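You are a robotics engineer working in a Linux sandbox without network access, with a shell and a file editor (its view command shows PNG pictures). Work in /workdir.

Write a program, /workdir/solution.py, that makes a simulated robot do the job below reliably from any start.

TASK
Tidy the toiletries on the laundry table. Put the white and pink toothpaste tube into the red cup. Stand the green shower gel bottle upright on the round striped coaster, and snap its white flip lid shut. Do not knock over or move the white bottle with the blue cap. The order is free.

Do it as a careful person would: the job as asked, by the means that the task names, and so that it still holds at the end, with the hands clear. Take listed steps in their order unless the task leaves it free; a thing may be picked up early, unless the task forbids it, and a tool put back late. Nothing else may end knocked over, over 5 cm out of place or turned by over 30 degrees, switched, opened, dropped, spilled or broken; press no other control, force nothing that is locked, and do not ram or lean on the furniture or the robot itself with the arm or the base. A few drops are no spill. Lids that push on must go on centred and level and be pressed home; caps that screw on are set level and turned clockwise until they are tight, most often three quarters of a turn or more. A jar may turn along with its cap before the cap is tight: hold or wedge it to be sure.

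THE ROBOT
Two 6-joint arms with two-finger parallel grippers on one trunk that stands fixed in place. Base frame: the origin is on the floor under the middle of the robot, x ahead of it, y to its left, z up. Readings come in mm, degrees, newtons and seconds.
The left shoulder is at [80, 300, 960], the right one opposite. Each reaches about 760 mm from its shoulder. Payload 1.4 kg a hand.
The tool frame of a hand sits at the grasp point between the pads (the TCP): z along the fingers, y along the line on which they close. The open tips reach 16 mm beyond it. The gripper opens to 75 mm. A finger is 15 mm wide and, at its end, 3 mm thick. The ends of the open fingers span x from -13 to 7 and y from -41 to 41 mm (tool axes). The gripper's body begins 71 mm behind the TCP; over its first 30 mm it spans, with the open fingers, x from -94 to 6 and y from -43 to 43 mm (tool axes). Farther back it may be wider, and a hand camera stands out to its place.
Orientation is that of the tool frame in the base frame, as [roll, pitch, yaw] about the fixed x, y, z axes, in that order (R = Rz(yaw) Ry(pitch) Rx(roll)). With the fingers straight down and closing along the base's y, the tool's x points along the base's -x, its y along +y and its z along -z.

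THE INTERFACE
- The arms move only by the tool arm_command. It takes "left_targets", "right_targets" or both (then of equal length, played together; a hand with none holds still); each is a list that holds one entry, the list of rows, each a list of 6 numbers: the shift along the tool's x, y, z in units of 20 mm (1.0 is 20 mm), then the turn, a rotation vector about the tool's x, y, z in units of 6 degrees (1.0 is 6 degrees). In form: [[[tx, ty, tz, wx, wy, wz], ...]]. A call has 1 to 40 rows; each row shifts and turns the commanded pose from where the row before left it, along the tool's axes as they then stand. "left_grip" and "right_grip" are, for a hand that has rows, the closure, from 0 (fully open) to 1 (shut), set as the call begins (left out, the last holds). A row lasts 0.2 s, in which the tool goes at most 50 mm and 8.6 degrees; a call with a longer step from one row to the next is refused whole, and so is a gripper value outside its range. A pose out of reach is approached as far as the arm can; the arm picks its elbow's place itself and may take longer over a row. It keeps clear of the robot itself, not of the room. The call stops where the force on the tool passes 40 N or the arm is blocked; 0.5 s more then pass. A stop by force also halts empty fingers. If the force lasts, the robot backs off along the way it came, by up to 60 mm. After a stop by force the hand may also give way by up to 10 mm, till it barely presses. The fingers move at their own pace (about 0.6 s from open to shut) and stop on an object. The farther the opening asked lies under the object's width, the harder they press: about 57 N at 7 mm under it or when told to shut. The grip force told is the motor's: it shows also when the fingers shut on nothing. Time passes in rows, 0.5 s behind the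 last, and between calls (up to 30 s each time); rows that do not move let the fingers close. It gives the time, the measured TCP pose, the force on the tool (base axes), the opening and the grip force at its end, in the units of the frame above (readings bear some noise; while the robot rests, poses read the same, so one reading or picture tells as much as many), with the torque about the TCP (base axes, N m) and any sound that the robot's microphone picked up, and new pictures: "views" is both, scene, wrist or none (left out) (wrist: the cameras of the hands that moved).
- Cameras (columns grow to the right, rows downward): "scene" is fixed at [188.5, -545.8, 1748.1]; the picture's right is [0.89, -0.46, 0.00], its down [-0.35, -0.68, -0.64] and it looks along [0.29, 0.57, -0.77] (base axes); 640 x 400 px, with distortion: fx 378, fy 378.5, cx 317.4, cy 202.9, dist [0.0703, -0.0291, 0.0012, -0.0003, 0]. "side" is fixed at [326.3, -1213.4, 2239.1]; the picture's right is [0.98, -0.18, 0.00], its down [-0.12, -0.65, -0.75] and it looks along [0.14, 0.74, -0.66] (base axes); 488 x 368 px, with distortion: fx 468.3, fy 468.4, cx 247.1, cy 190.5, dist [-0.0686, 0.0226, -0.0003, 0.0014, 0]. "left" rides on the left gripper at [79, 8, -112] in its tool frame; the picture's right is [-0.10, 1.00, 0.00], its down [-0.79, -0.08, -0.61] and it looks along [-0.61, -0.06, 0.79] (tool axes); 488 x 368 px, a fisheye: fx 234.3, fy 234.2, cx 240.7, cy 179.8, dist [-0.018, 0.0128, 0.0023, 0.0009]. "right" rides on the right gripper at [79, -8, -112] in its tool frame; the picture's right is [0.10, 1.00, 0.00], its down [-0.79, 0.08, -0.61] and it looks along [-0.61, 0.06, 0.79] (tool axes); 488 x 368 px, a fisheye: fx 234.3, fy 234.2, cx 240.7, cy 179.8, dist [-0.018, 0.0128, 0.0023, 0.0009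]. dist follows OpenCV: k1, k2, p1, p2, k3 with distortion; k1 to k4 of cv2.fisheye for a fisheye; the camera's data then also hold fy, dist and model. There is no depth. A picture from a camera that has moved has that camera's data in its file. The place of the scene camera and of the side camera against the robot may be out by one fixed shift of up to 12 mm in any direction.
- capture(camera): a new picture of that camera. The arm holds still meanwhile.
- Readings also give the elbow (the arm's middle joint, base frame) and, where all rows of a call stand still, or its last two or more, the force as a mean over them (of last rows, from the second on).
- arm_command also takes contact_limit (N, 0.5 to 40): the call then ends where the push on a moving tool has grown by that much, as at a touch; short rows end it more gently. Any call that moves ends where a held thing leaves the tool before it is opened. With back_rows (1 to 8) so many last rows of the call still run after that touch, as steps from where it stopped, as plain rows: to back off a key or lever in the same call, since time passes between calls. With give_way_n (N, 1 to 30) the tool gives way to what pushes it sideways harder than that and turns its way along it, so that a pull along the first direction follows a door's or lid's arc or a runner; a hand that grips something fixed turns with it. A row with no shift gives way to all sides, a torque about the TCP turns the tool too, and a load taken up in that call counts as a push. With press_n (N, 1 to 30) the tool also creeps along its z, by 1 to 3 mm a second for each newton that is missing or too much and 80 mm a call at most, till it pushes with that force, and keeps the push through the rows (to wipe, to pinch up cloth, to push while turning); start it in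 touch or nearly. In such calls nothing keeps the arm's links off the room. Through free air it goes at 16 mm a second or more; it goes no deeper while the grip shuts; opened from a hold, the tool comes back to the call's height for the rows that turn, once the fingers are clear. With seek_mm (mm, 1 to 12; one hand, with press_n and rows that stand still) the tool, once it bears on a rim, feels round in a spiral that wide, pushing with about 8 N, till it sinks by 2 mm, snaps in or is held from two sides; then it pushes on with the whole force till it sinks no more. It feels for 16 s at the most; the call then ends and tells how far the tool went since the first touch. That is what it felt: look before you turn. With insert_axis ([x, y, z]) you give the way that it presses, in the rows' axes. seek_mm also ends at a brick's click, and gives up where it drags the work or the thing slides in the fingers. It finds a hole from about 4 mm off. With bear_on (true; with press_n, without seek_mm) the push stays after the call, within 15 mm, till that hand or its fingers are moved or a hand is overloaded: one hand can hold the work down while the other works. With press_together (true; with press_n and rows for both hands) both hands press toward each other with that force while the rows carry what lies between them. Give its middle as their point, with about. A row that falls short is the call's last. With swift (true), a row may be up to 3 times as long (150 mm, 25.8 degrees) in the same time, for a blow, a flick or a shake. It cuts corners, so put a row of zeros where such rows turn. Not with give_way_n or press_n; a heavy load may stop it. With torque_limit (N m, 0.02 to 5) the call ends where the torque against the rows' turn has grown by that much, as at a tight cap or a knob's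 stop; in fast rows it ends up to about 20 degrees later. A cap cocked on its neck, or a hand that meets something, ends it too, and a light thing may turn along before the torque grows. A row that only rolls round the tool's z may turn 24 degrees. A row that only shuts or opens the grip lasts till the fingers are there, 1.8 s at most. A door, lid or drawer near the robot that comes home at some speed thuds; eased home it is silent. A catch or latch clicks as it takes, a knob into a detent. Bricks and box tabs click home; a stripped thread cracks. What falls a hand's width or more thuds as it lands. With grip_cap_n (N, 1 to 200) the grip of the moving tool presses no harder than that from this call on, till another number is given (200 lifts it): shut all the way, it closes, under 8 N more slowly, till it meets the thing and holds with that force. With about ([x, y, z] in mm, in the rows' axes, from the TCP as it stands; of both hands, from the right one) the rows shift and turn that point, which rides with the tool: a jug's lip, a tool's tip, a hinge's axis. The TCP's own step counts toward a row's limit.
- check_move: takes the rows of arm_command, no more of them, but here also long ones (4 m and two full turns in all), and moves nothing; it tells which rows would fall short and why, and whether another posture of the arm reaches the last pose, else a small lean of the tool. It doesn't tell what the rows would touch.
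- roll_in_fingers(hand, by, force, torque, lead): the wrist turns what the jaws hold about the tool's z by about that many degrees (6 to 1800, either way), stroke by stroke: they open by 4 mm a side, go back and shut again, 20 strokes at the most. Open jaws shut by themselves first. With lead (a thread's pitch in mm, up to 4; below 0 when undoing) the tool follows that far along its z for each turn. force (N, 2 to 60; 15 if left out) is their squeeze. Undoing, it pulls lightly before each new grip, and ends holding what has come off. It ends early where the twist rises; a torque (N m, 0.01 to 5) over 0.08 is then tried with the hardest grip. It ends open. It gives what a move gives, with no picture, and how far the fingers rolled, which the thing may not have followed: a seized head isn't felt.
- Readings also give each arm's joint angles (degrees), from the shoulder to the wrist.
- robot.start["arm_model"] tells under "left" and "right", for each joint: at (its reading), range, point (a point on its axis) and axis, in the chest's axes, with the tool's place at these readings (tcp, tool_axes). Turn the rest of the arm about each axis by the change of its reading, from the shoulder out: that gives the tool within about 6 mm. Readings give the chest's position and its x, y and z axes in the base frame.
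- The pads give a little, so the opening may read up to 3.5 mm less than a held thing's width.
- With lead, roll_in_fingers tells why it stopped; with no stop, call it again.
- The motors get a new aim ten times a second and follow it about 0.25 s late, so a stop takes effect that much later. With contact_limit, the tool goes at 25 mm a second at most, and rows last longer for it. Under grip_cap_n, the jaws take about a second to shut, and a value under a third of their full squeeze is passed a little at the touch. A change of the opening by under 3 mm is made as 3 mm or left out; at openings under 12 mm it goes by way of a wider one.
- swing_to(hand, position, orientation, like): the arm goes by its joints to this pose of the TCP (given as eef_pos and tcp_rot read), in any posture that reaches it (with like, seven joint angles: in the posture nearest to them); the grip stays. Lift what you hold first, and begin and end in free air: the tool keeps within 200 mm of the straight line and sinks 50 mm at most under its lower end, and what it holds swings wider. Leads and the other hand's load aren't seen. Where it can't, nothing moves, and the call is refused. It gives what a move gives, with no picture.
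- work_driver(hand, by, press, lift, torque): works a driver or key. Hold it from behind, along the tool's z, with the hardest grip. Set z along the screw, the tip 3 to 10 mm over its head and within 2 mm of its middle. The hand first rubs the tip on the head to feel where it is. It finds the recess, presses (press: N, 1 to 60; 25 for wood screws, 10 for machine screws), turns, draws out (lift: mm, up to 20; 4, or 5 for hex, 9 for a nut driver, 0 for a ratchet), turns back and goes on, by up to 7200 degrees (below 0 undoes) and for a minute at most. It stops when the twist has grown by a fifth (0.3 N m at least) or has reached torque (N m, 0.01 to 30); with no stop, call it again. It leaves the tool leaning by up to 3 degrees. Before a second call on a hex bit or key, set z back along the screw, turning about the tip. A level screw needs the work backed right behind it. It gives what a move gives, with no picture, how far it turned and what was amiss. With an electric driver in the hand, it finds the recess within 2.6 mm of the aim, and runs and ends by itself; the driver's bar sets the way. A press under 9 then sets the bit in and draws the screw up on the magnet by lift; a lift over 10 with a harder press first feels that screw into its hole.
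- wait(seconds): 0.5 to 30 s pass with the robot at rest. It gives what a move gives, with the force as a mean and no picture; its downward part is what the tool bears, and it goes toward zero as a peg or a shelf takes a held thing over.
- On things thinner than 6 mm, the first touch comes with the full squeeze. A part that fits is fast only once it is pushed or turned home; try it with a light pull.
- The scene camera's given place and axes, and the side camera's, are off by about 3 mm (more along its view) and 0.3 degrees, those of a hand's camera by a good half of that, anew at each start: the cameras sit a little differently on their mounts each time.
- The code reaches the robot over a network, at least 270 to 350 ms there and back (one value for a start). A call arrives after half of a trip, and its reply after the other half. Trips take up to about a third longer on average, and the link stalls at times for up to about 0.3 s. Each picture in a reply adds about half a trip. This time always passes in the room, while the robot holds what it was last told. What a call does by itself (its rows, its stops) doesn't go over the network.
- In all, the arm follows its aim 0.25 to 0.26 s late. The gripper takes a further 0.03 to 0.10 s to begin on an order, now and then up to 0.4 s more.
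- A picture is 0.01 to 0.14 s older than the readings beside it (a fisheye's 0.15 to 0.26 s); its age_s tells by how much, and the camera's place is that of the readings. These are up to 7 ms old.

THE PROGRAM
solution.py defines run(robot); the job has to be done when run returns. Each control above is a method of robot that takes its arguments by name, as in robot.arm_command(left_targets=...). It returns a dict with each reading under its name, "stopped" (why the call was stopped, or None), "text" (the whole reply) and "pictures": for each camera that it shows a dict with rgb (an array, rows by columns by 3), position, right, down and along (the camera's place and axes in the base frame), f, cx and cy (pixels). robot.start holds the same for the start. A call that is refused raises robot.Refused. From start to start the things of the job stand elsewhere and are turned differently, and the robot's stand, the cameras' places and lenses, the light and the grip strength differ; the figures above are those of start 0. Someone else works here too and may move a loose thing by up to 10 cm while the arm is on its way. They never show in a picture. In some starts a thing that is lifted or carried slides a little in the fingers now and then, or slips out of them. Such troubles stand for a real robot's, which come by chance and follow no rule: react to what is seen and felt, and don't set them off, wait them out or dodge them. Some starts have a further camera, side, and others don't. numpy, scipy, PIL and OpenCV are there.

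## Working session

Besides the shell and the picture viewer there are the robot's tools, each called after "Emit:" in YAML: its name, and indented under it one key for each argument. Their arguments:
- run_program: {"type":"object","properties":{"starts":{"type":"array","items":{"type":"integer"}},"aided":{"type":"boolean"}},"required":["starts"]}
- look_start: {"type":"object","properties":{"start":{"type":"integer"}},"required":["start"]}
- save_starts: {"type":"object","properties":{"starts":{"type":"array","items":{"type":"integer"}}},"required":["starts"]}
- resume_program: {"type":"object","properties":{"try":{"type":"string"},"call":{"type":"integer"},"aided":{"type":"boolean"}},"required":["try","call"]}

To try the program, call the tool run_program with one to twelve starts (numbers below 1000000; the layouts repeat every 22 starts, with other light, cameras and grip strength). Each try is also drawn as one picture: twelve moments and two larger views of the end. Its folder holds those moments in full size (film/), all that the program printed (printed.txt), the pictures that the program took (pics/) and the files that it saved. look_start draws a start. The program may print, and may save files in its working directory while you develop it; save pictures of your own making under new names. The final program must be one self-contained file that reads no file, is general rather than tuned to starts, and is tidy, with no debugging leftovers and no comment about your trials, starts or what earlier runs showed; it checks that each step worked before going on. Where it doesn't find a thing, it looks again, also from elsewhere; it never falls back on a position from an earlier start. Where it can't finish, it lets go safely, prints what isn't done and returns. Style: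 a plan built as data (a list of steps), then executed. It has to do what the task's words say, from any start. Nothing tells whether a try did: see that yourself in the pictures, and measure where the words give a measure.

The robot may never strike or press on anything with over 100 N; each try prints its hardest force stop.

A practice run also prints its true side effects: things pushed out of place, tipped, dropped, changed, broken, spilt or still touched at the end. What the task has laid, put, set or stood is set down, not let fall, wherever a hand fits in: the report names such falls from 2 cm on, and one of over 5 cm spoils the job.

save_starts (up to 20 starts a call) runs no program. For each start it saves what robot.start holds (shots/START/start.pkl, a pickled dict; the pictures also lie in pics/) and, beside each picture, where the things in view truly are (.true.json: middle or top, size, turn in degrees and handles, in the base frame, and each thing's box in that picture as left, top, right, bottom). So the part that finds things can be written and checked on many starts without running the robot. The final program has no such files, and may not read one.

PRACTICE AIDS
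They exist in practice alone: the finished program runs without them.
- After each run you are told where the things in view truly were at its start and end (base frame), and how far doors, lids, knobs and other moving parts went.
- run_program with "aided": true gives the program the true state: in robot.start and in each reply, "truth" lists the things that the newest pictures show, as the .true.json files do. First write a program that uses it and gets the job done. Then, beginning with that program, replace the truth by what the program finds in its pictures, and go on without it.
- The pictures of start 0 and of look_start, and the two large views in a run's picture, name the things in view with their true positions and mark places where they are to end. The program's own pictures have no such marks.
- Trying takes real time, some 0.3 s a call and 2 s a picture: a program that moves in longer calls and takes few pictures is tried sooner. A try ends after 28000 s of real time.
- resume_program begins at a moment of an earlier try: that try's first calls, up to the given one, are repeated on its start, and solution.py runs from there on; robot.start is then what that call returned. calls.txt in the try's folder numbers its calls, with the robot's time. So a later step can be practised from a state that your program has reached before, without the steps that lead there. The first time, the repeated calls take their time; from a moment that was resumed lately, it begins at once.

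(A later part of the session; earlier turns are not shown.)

```bash
cd /workdir; cut -c1-250 runs/031_start82/log.txt | grep -v "settle n1" | sed -n '38,100p' | sed 's/the commanded pose.*//' | cut -c1-215
```

```text
   l#78 t114 travel n12 [ 262  301 1128] e [ 2.  1. -2.] 0.3 lift 0 Fz -7.0 op 74.6 0.0  
   r#79 t117 travel n10 [ 501 -266 1099] e [1. 2. 2.] 0.2 lift 0 Fz 2.7 op 74.9 0.0  
LOOK13 #82 r 0.8s | cup 2 0 -0 | cle 2 -0 0 | bot 1 -0 -1 l0/0 | coa 2 1 0 | tub 2 -0 0 l0/0 | lid 0/-0.0
   r#83 t121 travel n4 [ 588 -259 1037] e [ 0. -1. -0.] 0.3 lift 0 Fz 0.8 op 74.9 0.1  
LOOK14 #86 r 0.7s | cup 2 0 -0 | cle 2 0 0 | bot 2 -0 -1 l0/0 | coa 2 1 0 | tub 2 -0 0 l0/0 | lid 0/-0.0
   r#90 t128 grasp n1 [ 621 -246 1022] e [-2. -1.  1.] 0.3 lift 0 Fz -0.4 op 74.9 0.0  
   r#91 t130 grasp n1 [ 641 -237 1014] e [-3. -0.  2.] 0.1 lift 0 Fz -1.1 op 74.9 0.0  
   r#94 t140 take_up n1 [ 645 -237 1031] e [-0. -1. -7.] 1.1 lift 1 Fz -3.4 op 17.6 13.9  T[640, -238, 999] y-161 tilt 1 lid -0.0 
LOOK15 #98 r 1.7s | cup 2 0 -0 | cle 3 0 0 | bot 2 0 -1 l0/0 | coa 3 1 0 | tub 2 -1 1 l1/1 | lid 0/-0.0
   r#99 t146 travel n6 [ 619 -148 1076] e [ 1.  0. -6.] 0.9 lift 1 Fz 0.3 op 16.6 9.8  T[616, -149, 1040] y-160 tilt 6 lid -0.0 
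LOOK16 #103 r 1.3s | cup 2 0 -0 | cle 3 0 0 | bot 2 -0 -1 l0/0 | coa 3 1 0 | tub 2 1 0 l6/7 | lid 0/-0.0
   r#104 t153 travel n8 [ 686  -73 1149] e [-1.  2.  5.] 0.3 lift 1 Fz -5.1 op 16.6 9.0  T[689, -72, 1114] y-159 tilt 16 lid -0.0 
LOOK17 #108 r 1.8s | cup 2 0 -0 | cle 2 0 0 | bot 2 0 -1 l0/0 | coa? 3 1 0 | tub 2 0 -0 l16/16 | lid 0/-0.0
   r#110 t163 set_down n1 [ 715  -66 1039] e [-2. -0.  5.] 0.5 lift 1 Fz 1.2 op 16.6 9.1  T[716, -66, 1004] y-160 tilt 15 lid -0.0 
   r#112 t166 set_down n1 [ 714  -66 1024] e [-2. -1. -0.] 0.6 lift 0 Fz 1.9 op 16.6 8.7  T[715, -65, 989] y-160 tilt 14 lid -0.0 
   r#113 t167 let_go n0 [ 714  -66 1024] e [0. 0. 0.] 0.0 lift 0 Fz 0.8 op 16.6 8.1  T[715, -65, 989] y-160 tilt 14 lid -0.0 
   r#115 t172 let_go n1 [ 656  -89 1033] e [ 1.  1. -6.] 0.8 lift 0 Fz -0.5 op 56.6 0.1  
LOOK18 #118 r 6.7s | cup? 2 1 -0 | cle 2 0 0 | bot 1 0 -1 l0/0 | coa 2 1 0 | tub? -16 -10 -1 l16/0 | lid 0/-0.0
   r#119 t185 travel n16 [ 256 -300 1130] e [-4. -0. -0.] 0.4 lift 0 Fz -2.6 op 56.6 0.0  
LOOK19 #123 lr 6.9s | cup 2 1 -0 | cle 2 0 0 | bot 1 0 -1 l0/0 | coa 2 1 0 | tub! -15 -10 -0 l16/0 | lid 0/-0.0
LOOK20 #127 lr 11.5s | cup 2 0 -0 | cle 2 0 -0 | bot 1 0 -1 l0/0 | coa 2 1 0 | tub LOST | lid 0/-0.0
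   l#128 t209 travel n7 [ 335  141 1160] e [-2.  1. -0.] 0.4 lift 0 Fz -1.6 op 74.6 0.1  
LOOK21 #131 l 9.7s | cup 2 0 -0 | cle 2 0 -0 | bot 1 0 -1 l0/0 | coa 2 0 0 | tub LOST | lid 0/-0.0
   l#132 t223 travel n13 [ 307  296 1177] e [ -30. -164.   17.] 47.4 lift 0 Fz 3.1 op 71.4 0.2  stops so far: 1, the hardest at 45 N / stopped in row 11 (left hand): the force on the tool passed its limit at 45 N (t
   l#133 t225 travel n8 [ 392  293 1163] e [-88.  -7.   3.] 12.4 lift 0 Fz 2.0 op 71.7 0.0  the left forearm leant on something, up to 21 N / stops so far: 2, the hardest at 45 N / stopped in row 8 (left hand): the 
   l#134 t229 travel n9 [ 259  300 1127] e [-1.  0. -3.] 0.8 lift 0 Fz -4.1 op 71.7 0.0  stops so far: 2, the hardest at 45 N
   r#135 t233 travel n6 [ 338 -464 1159] e [ 0. -4. -1.] 1.3 lift 0 Fz -5.9 op 56.6 0.1  stops so far: 2, the hardest at 45 N
LOOK22 #138 r 10.5s | cup 2 0 -0 | cle 2 0 -0 | bot 1 -0 -1 l0/0 | coa 2 1 0 | tub LOST | lid 0/-0.0
   r#139 t248 travel n12 [ 341 -140 1159] e [ 4. -0. -1.] 1.5 lift 0 Fz -8.7 op 56.6 0.1  stops so far: 2, the hardest at 45 N
LOOK23 #142 r 11.5s | cup 2 0 -0 | cle 2 0 -0 | bot 1 0 -1 l0/0 | coa 2 1 0 | tub LOST | lid 0/-0.0
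   r#143 t264 travel n8 [ 476 -302 1161] e [-4. -2.  1.] 0.6 lift 0 Fz -8.5 op 56.6 0.1  stops so far: 2, the hardest at 45 N
LOOK24 #146 r 10.8s | cup 2 0 -0 | cle 2 0 -0 | bot 1 0 -1 l0/0 | coa 2 1 0 | tub LOST | lid 0/-0.0
   r#147 t279 travel n8 [ 257 -302 1127] e [-3. -2. -3.] 0.5 lift 0 Fz -1.0 op 56.6 0.1  stops so far: 2, the hardest at 45 N
LOOK25 #151 lr 15.9s | cup 2 0 -0 | cle 2 0 -0 | bot 1 0 -1 l0/0 | coa 2 1 0 | tub LOST | lid 0/-0.0
   l#152 t299 travel n7 [ 336  141 1157] e [-1.  1. -3.] 0.2 lift 0 Fz -4.9 op 71.7 0.1  stops so far: 2, the hardest at 45 N
LOOK26 #155 l 8.9s | cup 2 0 -0 | cle 2 0 -0 | bot 1 0 -1 l0/0 | coa 2 0 0 | tub LOST | lid 0/-0.0
   l#156 t315 travel n14 [ 275  361 1176] e [-62. -99.  16.] 16.9 lift 0 Fz 2.2 op 71.4 0.0  stops so far: 3, the hardest at 45 N / stopped in row 26 (left hand): the force on the tool passed its limit at 40 N (the 
   l#157 t319 travel n14 [ 316  271 1212] e [-164.  -29.   52.] 7.8 lift 0 Fz -2.3 op 68.5 0.0  stops so far: 4, the hardest at 48 N / stopped in row 15 (left hand): the force on the tool passed its limit at 48 N (t
   l#158 t322 travel n7 [ 281  304 1136] e [21.  4.  6.] 4.2 lift 0 Fz -3.6 op 68.5 0.1  stops so far: 4, the hardest at 48 N
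   r#159 t327 travel n6 [ 337 -465 1159] e [ 0. -5. -1.] 1.8 lift 0 Fz -4.9 op 56.6 0.1  stops so far: 4, the hardest at 48 N
LOOK27 #162 r 8.4s | cup 2 0 -0 | cle 2 0 -0 | bot 1 0 -1 l0/0 | coa 2 1 0 | tub LOST | lid 0/-0.0
   r#163 t340 travel n12 [ 340 -142 1160] e [ 3. -2. -0.] 1.6 lift 0 Fz -5.1 op 56.6 0.1  stops so far: 4, the hardest at 48 N
LOOK28 #166 r 9.5s | cup 2 0 -0 | cle 2 0 -0 | bot 1 0 -1 l0/0 | coa 2 1 0 | tub LOST | lid 0/-0.0
   r#167 t354 travel n7 [ 479 -307 1159] e [-1. -7. -1.] 1.1 lift 0 Fz 1.5 op 56.6 0.1  stops so far: 4, the hardest at 48 N
LOOK29 #170 r 12.0s | cup 2 0 -0 | cle 2 0 -0 | bot 1 0 -1 l0/0 | coa 2 1 0 | tub LOST | lid 0/-0.0
   r#171 t370 travel n8 [ 257 -303 1131] e [-3. -3.  1.] 0.9 lift 0 Fz 1.7 op 56.6 0.1  stops so far: 4, the hardest at 48 N
LOOK30 #175 lr 13.8s | cup 2 0 -0 | cle 2 0 -0 | bot 1 0 -0 l0/0 | coa 2 1 0 | tub LOST | lid 0/-0.0
   l#176 t388 travel n7 [ 336  140 1157] e [-1.  0. -3.] 0.3 lift 0 Fz -3.3 op 68.5 0.0  stops so far: 4, the hardest at 48 N
LOOK31 #179 l 9.9s | cup 2 0 -0 | cle 2 0 -0 | bot 1 0 -0 l0/0 | coa 2 1 0 | tub LOST | lid 0/-0.0
   l#180 t405 travel n14 [ 265  365 1185] e [-72. -95.  25.] 13.1 lift 0 Fz 1.9 op 68.2 0.0  stops so far: 5, the hardest at 48 N / stopped in row 27 (left hand): the force on the tool passed its limit at 46 N (the 
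   l#181 t409 travel n12 [ 479  292 1169] e [-1. -8.  9.] 3.2 lift 0 Fz 8.8 op 65.3 0.0  the left forearm leant on something, up to 15 N / stops so far: 5, the hardest at 48 N
LOOK32 #184 l 11.9s | cup 2 0 -0 | cle 2 0 -0 | bot 1 0 -0 l0/0 | coa 2 1 0 | tub LOST | lid 0/-0.0
   l#185 t427 travel n9 [ 262  303 1130] e [ 2.  3. -0.] 0.5 lift 0 Fz -2.7 op 65.3 0.1  the left forearm leant on something, up to 14 N / stops so far: 5, the hardest at 48 N
   r#186 t430 travel n6 [ 336 -466 1165] e [-1. -6.  5.] 2.1 lift 0 Fz -4.4 op 56.6 0.0  stops so far: 5, the hardest at 48 N
LOOK33 #189 r 8.3s | cup 2 0 -0 | cle 2 0 -0 | bot 1 0 -0 l0/0 | coa? 2 1 0 | tub LOST | lid 0/-0.0
   r#190 t443 travel n12 [ 340 -142 1163] e [ 3. -2.  3.] 2.1 lift 0 Fz -5.8 op 56.6 0.0  stops so far: 5, the hardest at 48 N
LOOK34 #193 r 13.9s | cup 2 0 -0 | cle 2 0 -0 | bot 1 0 -0 l0/0 | coa 2 1 0 | tub LOST | lid 0/-0.0
   r#194 t461 travel n7 [ 478 -307 1166] e [-2. -7.  6.] 1.6 lift 0 Fz 2.2 op 56.6 0.0  stops so far: 5, the hardest at 48 N
LOOK35 #197 r 11.6s | cup 2 0 -0 | cle 2 0 -0 | bot 1 0 -0 l0/0 | coa 2 1 0 | tub LOST | lid 0/-0.0
   r#198 t476 travel n8 [ 260 -306 1134] e [-0. -6.  4.] 1.5 lift 0 Fz 1.3 op 56.6 0.1  stops so far: 5, the hardest at 48 N
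LOOK36 #202 lr 13.4s | cup 2 0 -0 | cle 2 0 -0 | bot 1 0 -0 l0/0 | coa 2 1 0 | tub LOST | lid 0/-0.0
```

View /workdir/runs/031_start82/film.png

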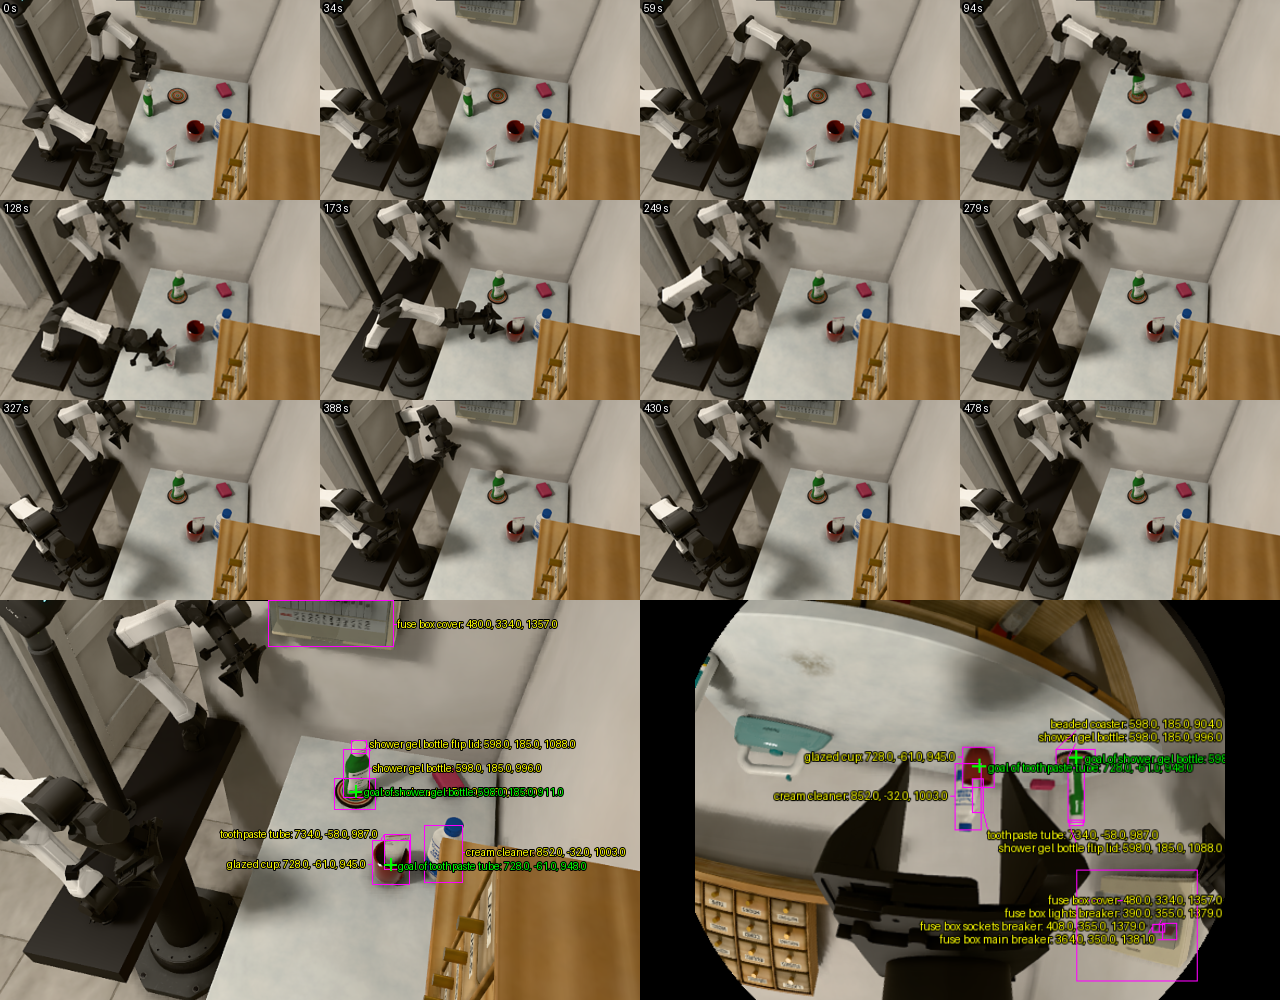

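```bash
cd /workdir && ls && wc -l src/* && cat mk.sh kb.sh sh.sh
```

```text
cam.py
dev
ed.py
ev.sh
kb.sh
last.sh
lg.sh
mk.sh
pics
runs
sh.sh
shots
solution.py
src
src_v1
src_v2
src_v3
src_v4
start0
t1.sh
tab.py
viz
  119 src/1_base.py
  188 src/2_things.py
  173 src/3_view.py
  217 src/4_arm.py
  244 src/5_world.py
  119 src/6_ways.py
  228 src/7_choices.py
  269 src/8_work.py
   36 src/9_plan.py
 1593 total
#!/bin/bash
# mk.sh            -> final program;   mk.sh dev/x.py -> library + experiment
cd /workdir
if [ -z "$1" ]; then cat src/[1-9]*.py > solution.py; else cat src/[1-9]*.py dev/xlib.py "$1" > solution.py; fi
python3 -c "
s=open('solution.py').read().rstrip()+'\n'; open('solution.py','w').write(s); compile(s,'solution.py','exec')"
#!/bin/bash
# kb.sh "python settings" harness.py... : logging build with harnesses
cd /workdir; s=$1; shift; (cat dev/log.py; echo "$s"; cat "$@" /dev/null) > /tmp/k.py && ./mk.sh /tmp/k.py
#!/bin/bash
# sh.sh START [RUN]: compact log (held thing only)
d=$(ls -d /workdir/runs/${2}*_start$1 | tail -1)
python3 - $d <<'P'
import sys,re
last=None
for l in open(sys.argv[1]+'/log.txt'):
    l=l.rstrip()
    if ' settle ' in l and 'stopped' not in l or ' let_go n0' in l: continue
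    if l.startswith('LOOK'):
        p=l.split(' | '); keep=[q for q in p[1:6] if q[:3] in('bot','tub') and not re.search(r'^\w+ (-?[0-4] ){3}l[0-2]/[0-2]$',q) or re.search(r'[!]|LOST|@',q) or max([abs(int(x)) for x in re.findall(r' (-?\d+)',q)[:3]]+[0])>6]
        print(p[0].split(' #')[0].replace('LOOK','L'),*keep,sep=' | ')
    else:
        l=re.sub(r' t\d+| n\d+| e \[[^\]]*\] [\d.]+| Fz \S+| lid \S+|; the commanded.*|stopped in row \d+ \(\w+ hand\)','',l); print(re.sub(r' +',' ',l)[:130])
P
```

```bash
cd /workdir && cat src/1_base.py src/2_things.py
```

```text
"""Tidy the toiletries: shut the gel bottle's lid, stand it on the coaster, put the tube in the cup.

The things are found by fitting their known shapes to the edges in all pictures at once; the
same fit tells how far the cameras and the arms' joints are off. Units: mm, degrees, newtons.
A pose is a 4 x 4 matrix in the base frame.
"""
import itertools
from collections import Counter, namedtuple
from contextlib import suppress

import cv2
import numpy as np
from scipy.sparse.csgraph import dijkstra
from scipy.spatial.distance import cdist
from scipy.spatial.transform import Rotation

TABLE = 900.0                                   # height of the table top
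UP = np.array([0.0, 0.0, 1.0])
RAD = np.pi / 180


class Trouble(Exception):
    """An attempt at a step didn't work; the step may be tried anew."""


# ---------------------------------------------------------------- geometry

def unit(v):
    return v / (np.linalg.norm(v, axis=-1, keepdims=True) + 1e-12)


def ramp(v, zero, one):
    return np.clip((v - zero) / (one - zero), 0, 1)


def turn(axes, degrees):
    return Rotation.from_euler(axes, degrees, degrees=True).as_matrix()


def pose(place=(0, 0, 0), axes=np.eye(3)):
    """A pose, or a stack of them."""
    place, axes = np.asarray(place, float), np.asarray(axes, float)
    T = np.zeros(np.broadcast_shapes(place.shape[:-1], axes.shape[:-2]) + (4, 4))
    T[..., :3, :3], T[..., :3, 3], T[..., 3, 3] = axes, place, 1
    return T


def inverse(T):
    back = np.swapaxes(T[..., :3, :3], -1, -2)
    return pose(-(back @ T[..., :3, 3:])[..., 0], back)


def apply(T, points):
    return np.asarray(points, float) @ T[:3, :3].T + T[:3, 3]


def placed(poses, points):
    """The same points in each of a stack of poses."""
    return points @ np.swapaxes(poses[..., :3, :3], -1, -2) + poses[..., None, :3, 3]


def shifted(T, by):
    return pose(T[..., :3, 3] + by, T[..., :3, :3])


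def backed(T, by):
    """T drawn back along its own z."""
    return shifted(T, -by * T[..., :3, 2])


def nudged(T, step):
    """T shifted by step[:3] and turned about its own origin by step[3:] (radians)."""
    return pose(T[..., :3, 3] + step[:3], Rotation.from_rotvec(step[3:]).as_matrix() @ T[..., :3, :3])


def difference(T, origin):
    """The step that nudges origin into T."""
    return np.r_[T[:3, 3] - origin[:3, 3],
                 Rotation.from_matrix(T[:3, :3] @ origin[:3, :3].T).as_rotvec()]


def effort(poses, others):
    """A length that stands for the shift and the turn between poses."""
    cosine = ((poses[..., :3, :3] * others[..., :3, :3]).sum((-1, -2)) - 1) / 2
    return np.hypot(np.linalg.norm(poses[..., :3, 3] - others[..., :3, 3], axis=-1),
                    150 * np.arccos(np.clip(cosine, -1, 1)))


def between(start, end, stride, swing, least=1):
    """Evenly spaced poses after start, up to and with end."""
    step = difference(end, start)
    count = int(max(np.linalg.norm(step[:3]) / stride, np.linalg.norm(step[3:]) / RAD / swing)) + least
    part = np.arange(1, count + 1)[:, None] / count
    return pose(start[:3, 3] + part * step[:3],
                Rotation.from_rotvec(part * step[3:]).as_matrix() @ start[:3, :3])


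def pointing(heading, dip):
    """Tool axes: fingers toward the heading, dipped below level, closing sideways."""
    a, d = np.broadcast_arrays(np.radians(heading), np.radians(dip))
    z = np.stack([np.cos(a) * np.cos(d), np.sin(a) * np.cos(d), -np.sin(d)], -1)
    y = np.stack([-np.sin(a), np.cos(a), 0 * a], -1)
    return np.stack([np.cross(y, z), y, z], -1)


def grid(*ranges):
    """All combinations of these values, as one flat array for each."""
    return [values.ravel() for values in np.meshgrid(*ranges, indexing="ij")]


def bearing(v):
    return np.degrees(np.arctan2(v[..., 1], v[..., 0]))


def spread(*sigmas):
    """Variances from three lengths and three angles."""
    return (np.array(sigmas, float) * [1, 1, 1, RAD, RAD, RAD]) ** 2


# ---------------------------------------------------------------- the things

WHITE, GREEN, RED, GLAZE, PINK, BLUE, DARK, MOTLEY, STRIPED = range(9)


class Shape:
    """A body lofted through rings (height, half width, half depth), with painted patches.

    A patch is (colour, from height, to height, from angle, to angle). MOTLEY and STRIPED faces
    show no edge that can be relied on.
    """

    def __init__(self, rings, colour, patches=(), power=2.0):
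        self.rings, self.power = np.array(rings, float), power
        self.low, self.high, self.radius = rings[0][0], rings[-1][0], self.rings[:, 1:].max()
        marks = np.unique(np.r_[self.rings[:, 0], [z for p in patches for z in p[1:3]]])
        levels = [np.linspace(a, b, int((b - a) / 5) + 1, endpoint=False)
                  for a, b in zip(marks, marks[1:])]
        levels = np.concatenate([[self.low], *levels, [self.high, self.high]])
        angles = np.unique(np.r_[np.arange(0, 360, 7.5), [a % 360 for p in patches for a in p[3:]]])
        wide, deep = self.half(levels)
        wide[[0, -1]] = deep[[0, -1]] = 0
        c, s = np.cos(angles * RAD), np.sin(angles * RAD)
        r = (abs(c) ** power + abs(s) ** power) ** (-1 / power)
        here = np.stack([np.outer(wide, r * c), np.outer(deep, r * s), np.outer(levels, 1 + 0 * r)], -1)
        onward = np.roll(here, -1, 1)

        area = np.cross(onward[1:] - here[:-1], here[1:] - onward[:-1]).reshape(-1, 3) / 2
        self.area, self.normal = np.linalg.norm(area, axis=1), unit(area)
        self.centre = ((here[1:] + here[:-1] + onward[1:] + onward[:-1]) / 4).reshape(-1, 3)
        self.colour = np.full(len(area), colour)
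        around = np.tile(angles + np.diff(np.r_[angles, 360]) / 2, len(levels) - 1)
        for paint, z0, z1, a0, a1 in patches:
            within = (z0 <= self.centre[:, 2]) & (self.centre[:, 2] <= z1)
            self.colour[within & ((around - a0) % 360 < a1 - a0)] = paint

        faces = np.arange(len(area)).reshape(len(levels) - 1, -1)
        self.sides = (np.r_[faces[1:-1].ravel(), faces[:-1].ravel()],
                      np.r_[np.roll(faces, 1, 1)[1:-1].ravel(), faces[1:].ravel()])
        tails = np.concatenate([here[1:-2], here[1:-1]]).reshape(-1, 3)
        heads = np.concatenate([here[2:-1], onward[1:-1]]).reshape(-1, 3)
        self.middle, self.edge = (tails + heads) / 2, heads - tails
        some = np.linspace(1, len(levels) - 2, len(levels) // 5 + 2).astype(int)
        self.skin = here[some, ::6].reshape(-1, 3)

    def half(self, z):
        return (np.interp(z, self.rings[:, 0], self.rings[:, 1]),
                np.interp(z, self.rings[:, 0], self.rings[:, 2]))

    def outline(self, eye):
        """The edges that show from the eye: points, outward normals, inner colours, lengths."""
        ray = unit(eye - self.middle)
        n1, n2 = (self.normal[side] for side in self.sides)
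        c1, c2 = (self.colour[side] for side in self.sides)
        d1, d2 = (n1 * ray).sum(1), (n2 * ray).sum(1)
        rim = (d1 > 0) != (d2 > 0)
        border = (np.minimum(d1, d2) > 0.3) & ((c1 == WHITE) != (c2 == WHITE))
        first = np.where(rim, d1 > 0, c1 != WHITE)
        colour = np.where(first, c1, c2)
        k = np.flatnonzero((rim | border) & (colour < MOTLEY))
        across = np.cross(self.edge[k], ray[k])
        onward = self.centre[self.sides[1][k]] - self.centre[self.sides[0][k]]
        sign = np.sign((across * onward).sum(1)) * np.where(first[k], 1, -1)
        out = np.where(rim[k, None], abs(d2[k, None]) * n1[k] + abs(d1[k, None]) * n2[k],
                       across * sign[:, None])
        return self.middle[k], unit(out), colour[k], np.linalg.norm(across, axis=1)

    def hides(self, eye, points):
        """Which of the points lie behind or in this body, seen from the eye."""
        ray = eye - points + 1e-6
        flat = (ray[:, :2] ** 2).sum(1)
        nearest, half = -(points[:, :2] * ray[:, :2]).sum(1) / flat, self.radius / np.sqrt(flat)
        ends = np.sort((np.array([[self.low], [self.high]]) - points[:, 2]) / ray[:, 2], axis=0)
        enter = np.maximum(np.maximum(nearest - half, ends[0]), 0)
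        leave = np.minimum(np.minimum(nearest + half, ends[1]), 1)
        hidden = leave > enter
        along = np.linspace(enter[hidden], leave[hidden], 15, axis=1)
        p = points[hidden, None] + along[..., None] * ray[hidden, None]
        wide, deep = self.half(p[..., 2])
        hidden[hidden] = ((abs(p[..., 0]) / (wide + 0.5)) ** self.power
                          + (abs(p[..., 1]) / np.maximum(deep + 0.5, 3)) ** self.power < 1).any(1)
        return hidden

    def distance(self, points):
        x, y, z = np.moveaxis(points, -1, 0)
        wide, deep = self.half(z)
        side = np.hypot(np.maximum(abs(x) - wide + deep, 0), y) - deep
        end = np.maximum(self.low - z, z - self.high)
        return np.where((side > 0) & (end > 0), np.hypot(side, end), np.maximum(side, end))


SHAPES = {
    "gel": Shape([(0, 29.5, 17.5), (4, 33, 19.8), (21, 33.2, 21), (35, 33.4, 21.3), (50, 32.2, 20.7),
                  (65, 29.8, 19.2), (80, 31.2, 20.2), (95, 33.2, 20.5), (110, 33.5, 20.3),
                  (122, 32.6, 19.8), (131, 28.3, 17.2), (140, 23.7, 16.4), (148, 19.2, 16.4),
                  (155, 15.8, 15.6), (163, 14.4, 14)],
                 GREEN, [(WHITE, 21, 95, 35, 145), (WHITE, 17, 105.5, 212, 328)], power=2.6),
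    "collar": Shape([(161, 19.3, 19.3), (174.8, 19.3, 19.3)], WHITE),
    "lid": Shape([(175, 19, 19), (184.4, 19, 19)], WHITE),
    "tube": Shape([(0, 17.2, 17.2), (22, 17, 17), (38, 17.8, 17.8), (55, 18.6, 17.5), (70, 19.7, 16),
                   (85, 21.6, 13.3), (100, 23.3, 9.9), (120, 25.6, 4.5), (140, 27.4, 1.2),
                   (165, 27.9, 0.9)],
                  WHITE, [(PINK, 22, 38, 0, 360), (PINK, 160.7, 165, 0, 360),
                          (PINK, 38, 63, 196, 344), (MOTLEY, 63, 82, 196, 344),
                          (PINK, 38, 63, 78, 101), (MOTLEY, 63, 82, 78, 101)]),
    "cup": Shape([(0, 29, 29), (12, 32.8, 32.8), (25, 38.2, 38.2), (40, 39.4, 39.4),
                  (60, 39.8, 39.8), (89.5, 42.3, 42.3)], GLAZE, [(RED, 84, 89.5, 0, 360)]),
    "coaster": Shape([(0, 57.2, 57.2), (7.9, 57.2, 57.2), (8, 44, 44), (8.1, 26, 26)],
                     DARK, [(STRIPED, 8, 8.1, 0, 360)]),
    "cleaner": Shape([(0, 38, 38), (150, 38, 38), (180, 20, 20), (193, 17, 17)], MOTLEY),
    "cap": Shape([(191.7, 19.4, 19.4), (213.6, 19.4, 19.4)], BLUE),
}
COASTER_TOP, CUP_RIM = 8.0, 89.5
HINGE = np.array([0, 19.5, 177.0])              # of the flip lid; its axis is the bottle's x


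def circle(radius, height, colour, weight, count=8):
    return [(radius * np.cos(a), radius * np.sin(a), height, colour, weight / count)
            for a in np.arange(count) * 2 * np.pi / count]


# For each thing: its parts; clues (x, y, z, colour, weight) for finding it in a picture; the
# turns to try when it stands; and, if it can fall over, its roll, height and slope as it lies.
KINDS = {
    "cup": dict(parts=["cup"], turns=[0],
                clues=circle(22, 25, RED, 0.5, 4) + circle(30, 75, RED, 0.5, 4)
                + circle(75, 45, RED, -1)),
    "cleaner": dict(parts=["cleaner", "cap"], turns=[0],
                    clues=circle(8, 203, BLUE, 0.8, 4) + circle(50, 203, BLUE, -0.8, 4)
                    + [(0, 0, 150, WHITE, 0.2)]),
    "bottle": dict(parts=["gel", "collar", "lid"], turns=range(0, 360, 45), lying=[(0, 21, 0), (90, 33, 0)],
                   weight=2.6, middle=75, lying_grips=(170,), squeeze=45,
                   clues=[(0, 0, z, GREEN, 0.25) for z in (2, 114, 130, 145)]
                   + [(0, 0, z, GREEN, -0.5) for z in (-45, 200)]),
    "coaster": dict(parts=["coaster"], turns=[0],
                    clues=circle(15, 8, STRIPED, 0.3, 4) + circle(38, 8, STRIPED, 0.7, 12)
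                    + circle(80, 0, STRIPED, -1, 12)),
    "tube": dict(parts=["tube"], turns=range(0, 360, 45), lying=[(0, 19, 6)],
                 weight=1.3, middle=55, lying_grips=(80, 25), squeeze=14,
                 clues=circle(15, 30, PINK, 1.0, 6) + [(0, 0, 163, PINK, 0.5)]
                 + [(0, 0, z, WHITE, 0.1) for z in (105, 135)]
                 + [(0, 0, z, PINK, -0.4) for z in (-30, 110, 195)]
                 + circle(38, 30, PINK, -1.6)),
}


class Thing:
    def __init__(self, name):
        self.name, self.kind = name, KINDS[name]
        self.pose = None                        # of the middle of its foot, z along its axis
        self.taken_from = None                  # its place when it was last gripped
        self.lid = None                         # the lid's angle, once it has been seen
        self.seen = 0                           # the last look's verdict on that pose

    @property
    def place(self):
        return self.pose[:3, 3]

    @property
    def lean(self):
        return np.degrees(np.arccos(np.clip(self.pose[2, 2], -1, 1)))

    @property
    def lies(self):
        return self.lean > 40

    def parts(self):
        for part in self.kind["parts"]:
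            if part != "lid":
                yield SHAPES[part], self.pose
            elif self.lid is not None:
                yield SHAPES[part], self.pose @ pose(HINGE, turn("x", -self.lid)) @ pose(-HINGE)

    def skin(self):
        """Points spread over its surface, in its own frame."""
        return np.concatenate([apply(inverse(self.pose) @ T, shape.skin) for shape, T in self.parts()])

    def distance(self, points):
        return np.min([shape.distance(apply(inverse(T), points)) for shape, T in self.parts()], 0)

    def postures(self):
        """The ways in which it can rest on the table, at x = y = 0, in groups that look alike."""
        yield [pose(TABLE * UP, turn("z", yaw)) for yaw in self.kind["turns"]]
        for (roll, height, slope), yaw in itertools.product(self.kind.get("lying", ()), range(0, 360, 20)):
            yield [pose((TABLE + height) * UP, turn("zxz", [roll + flip, 90 + slope, yaw]))
                   for flip in (0, 180)]
```

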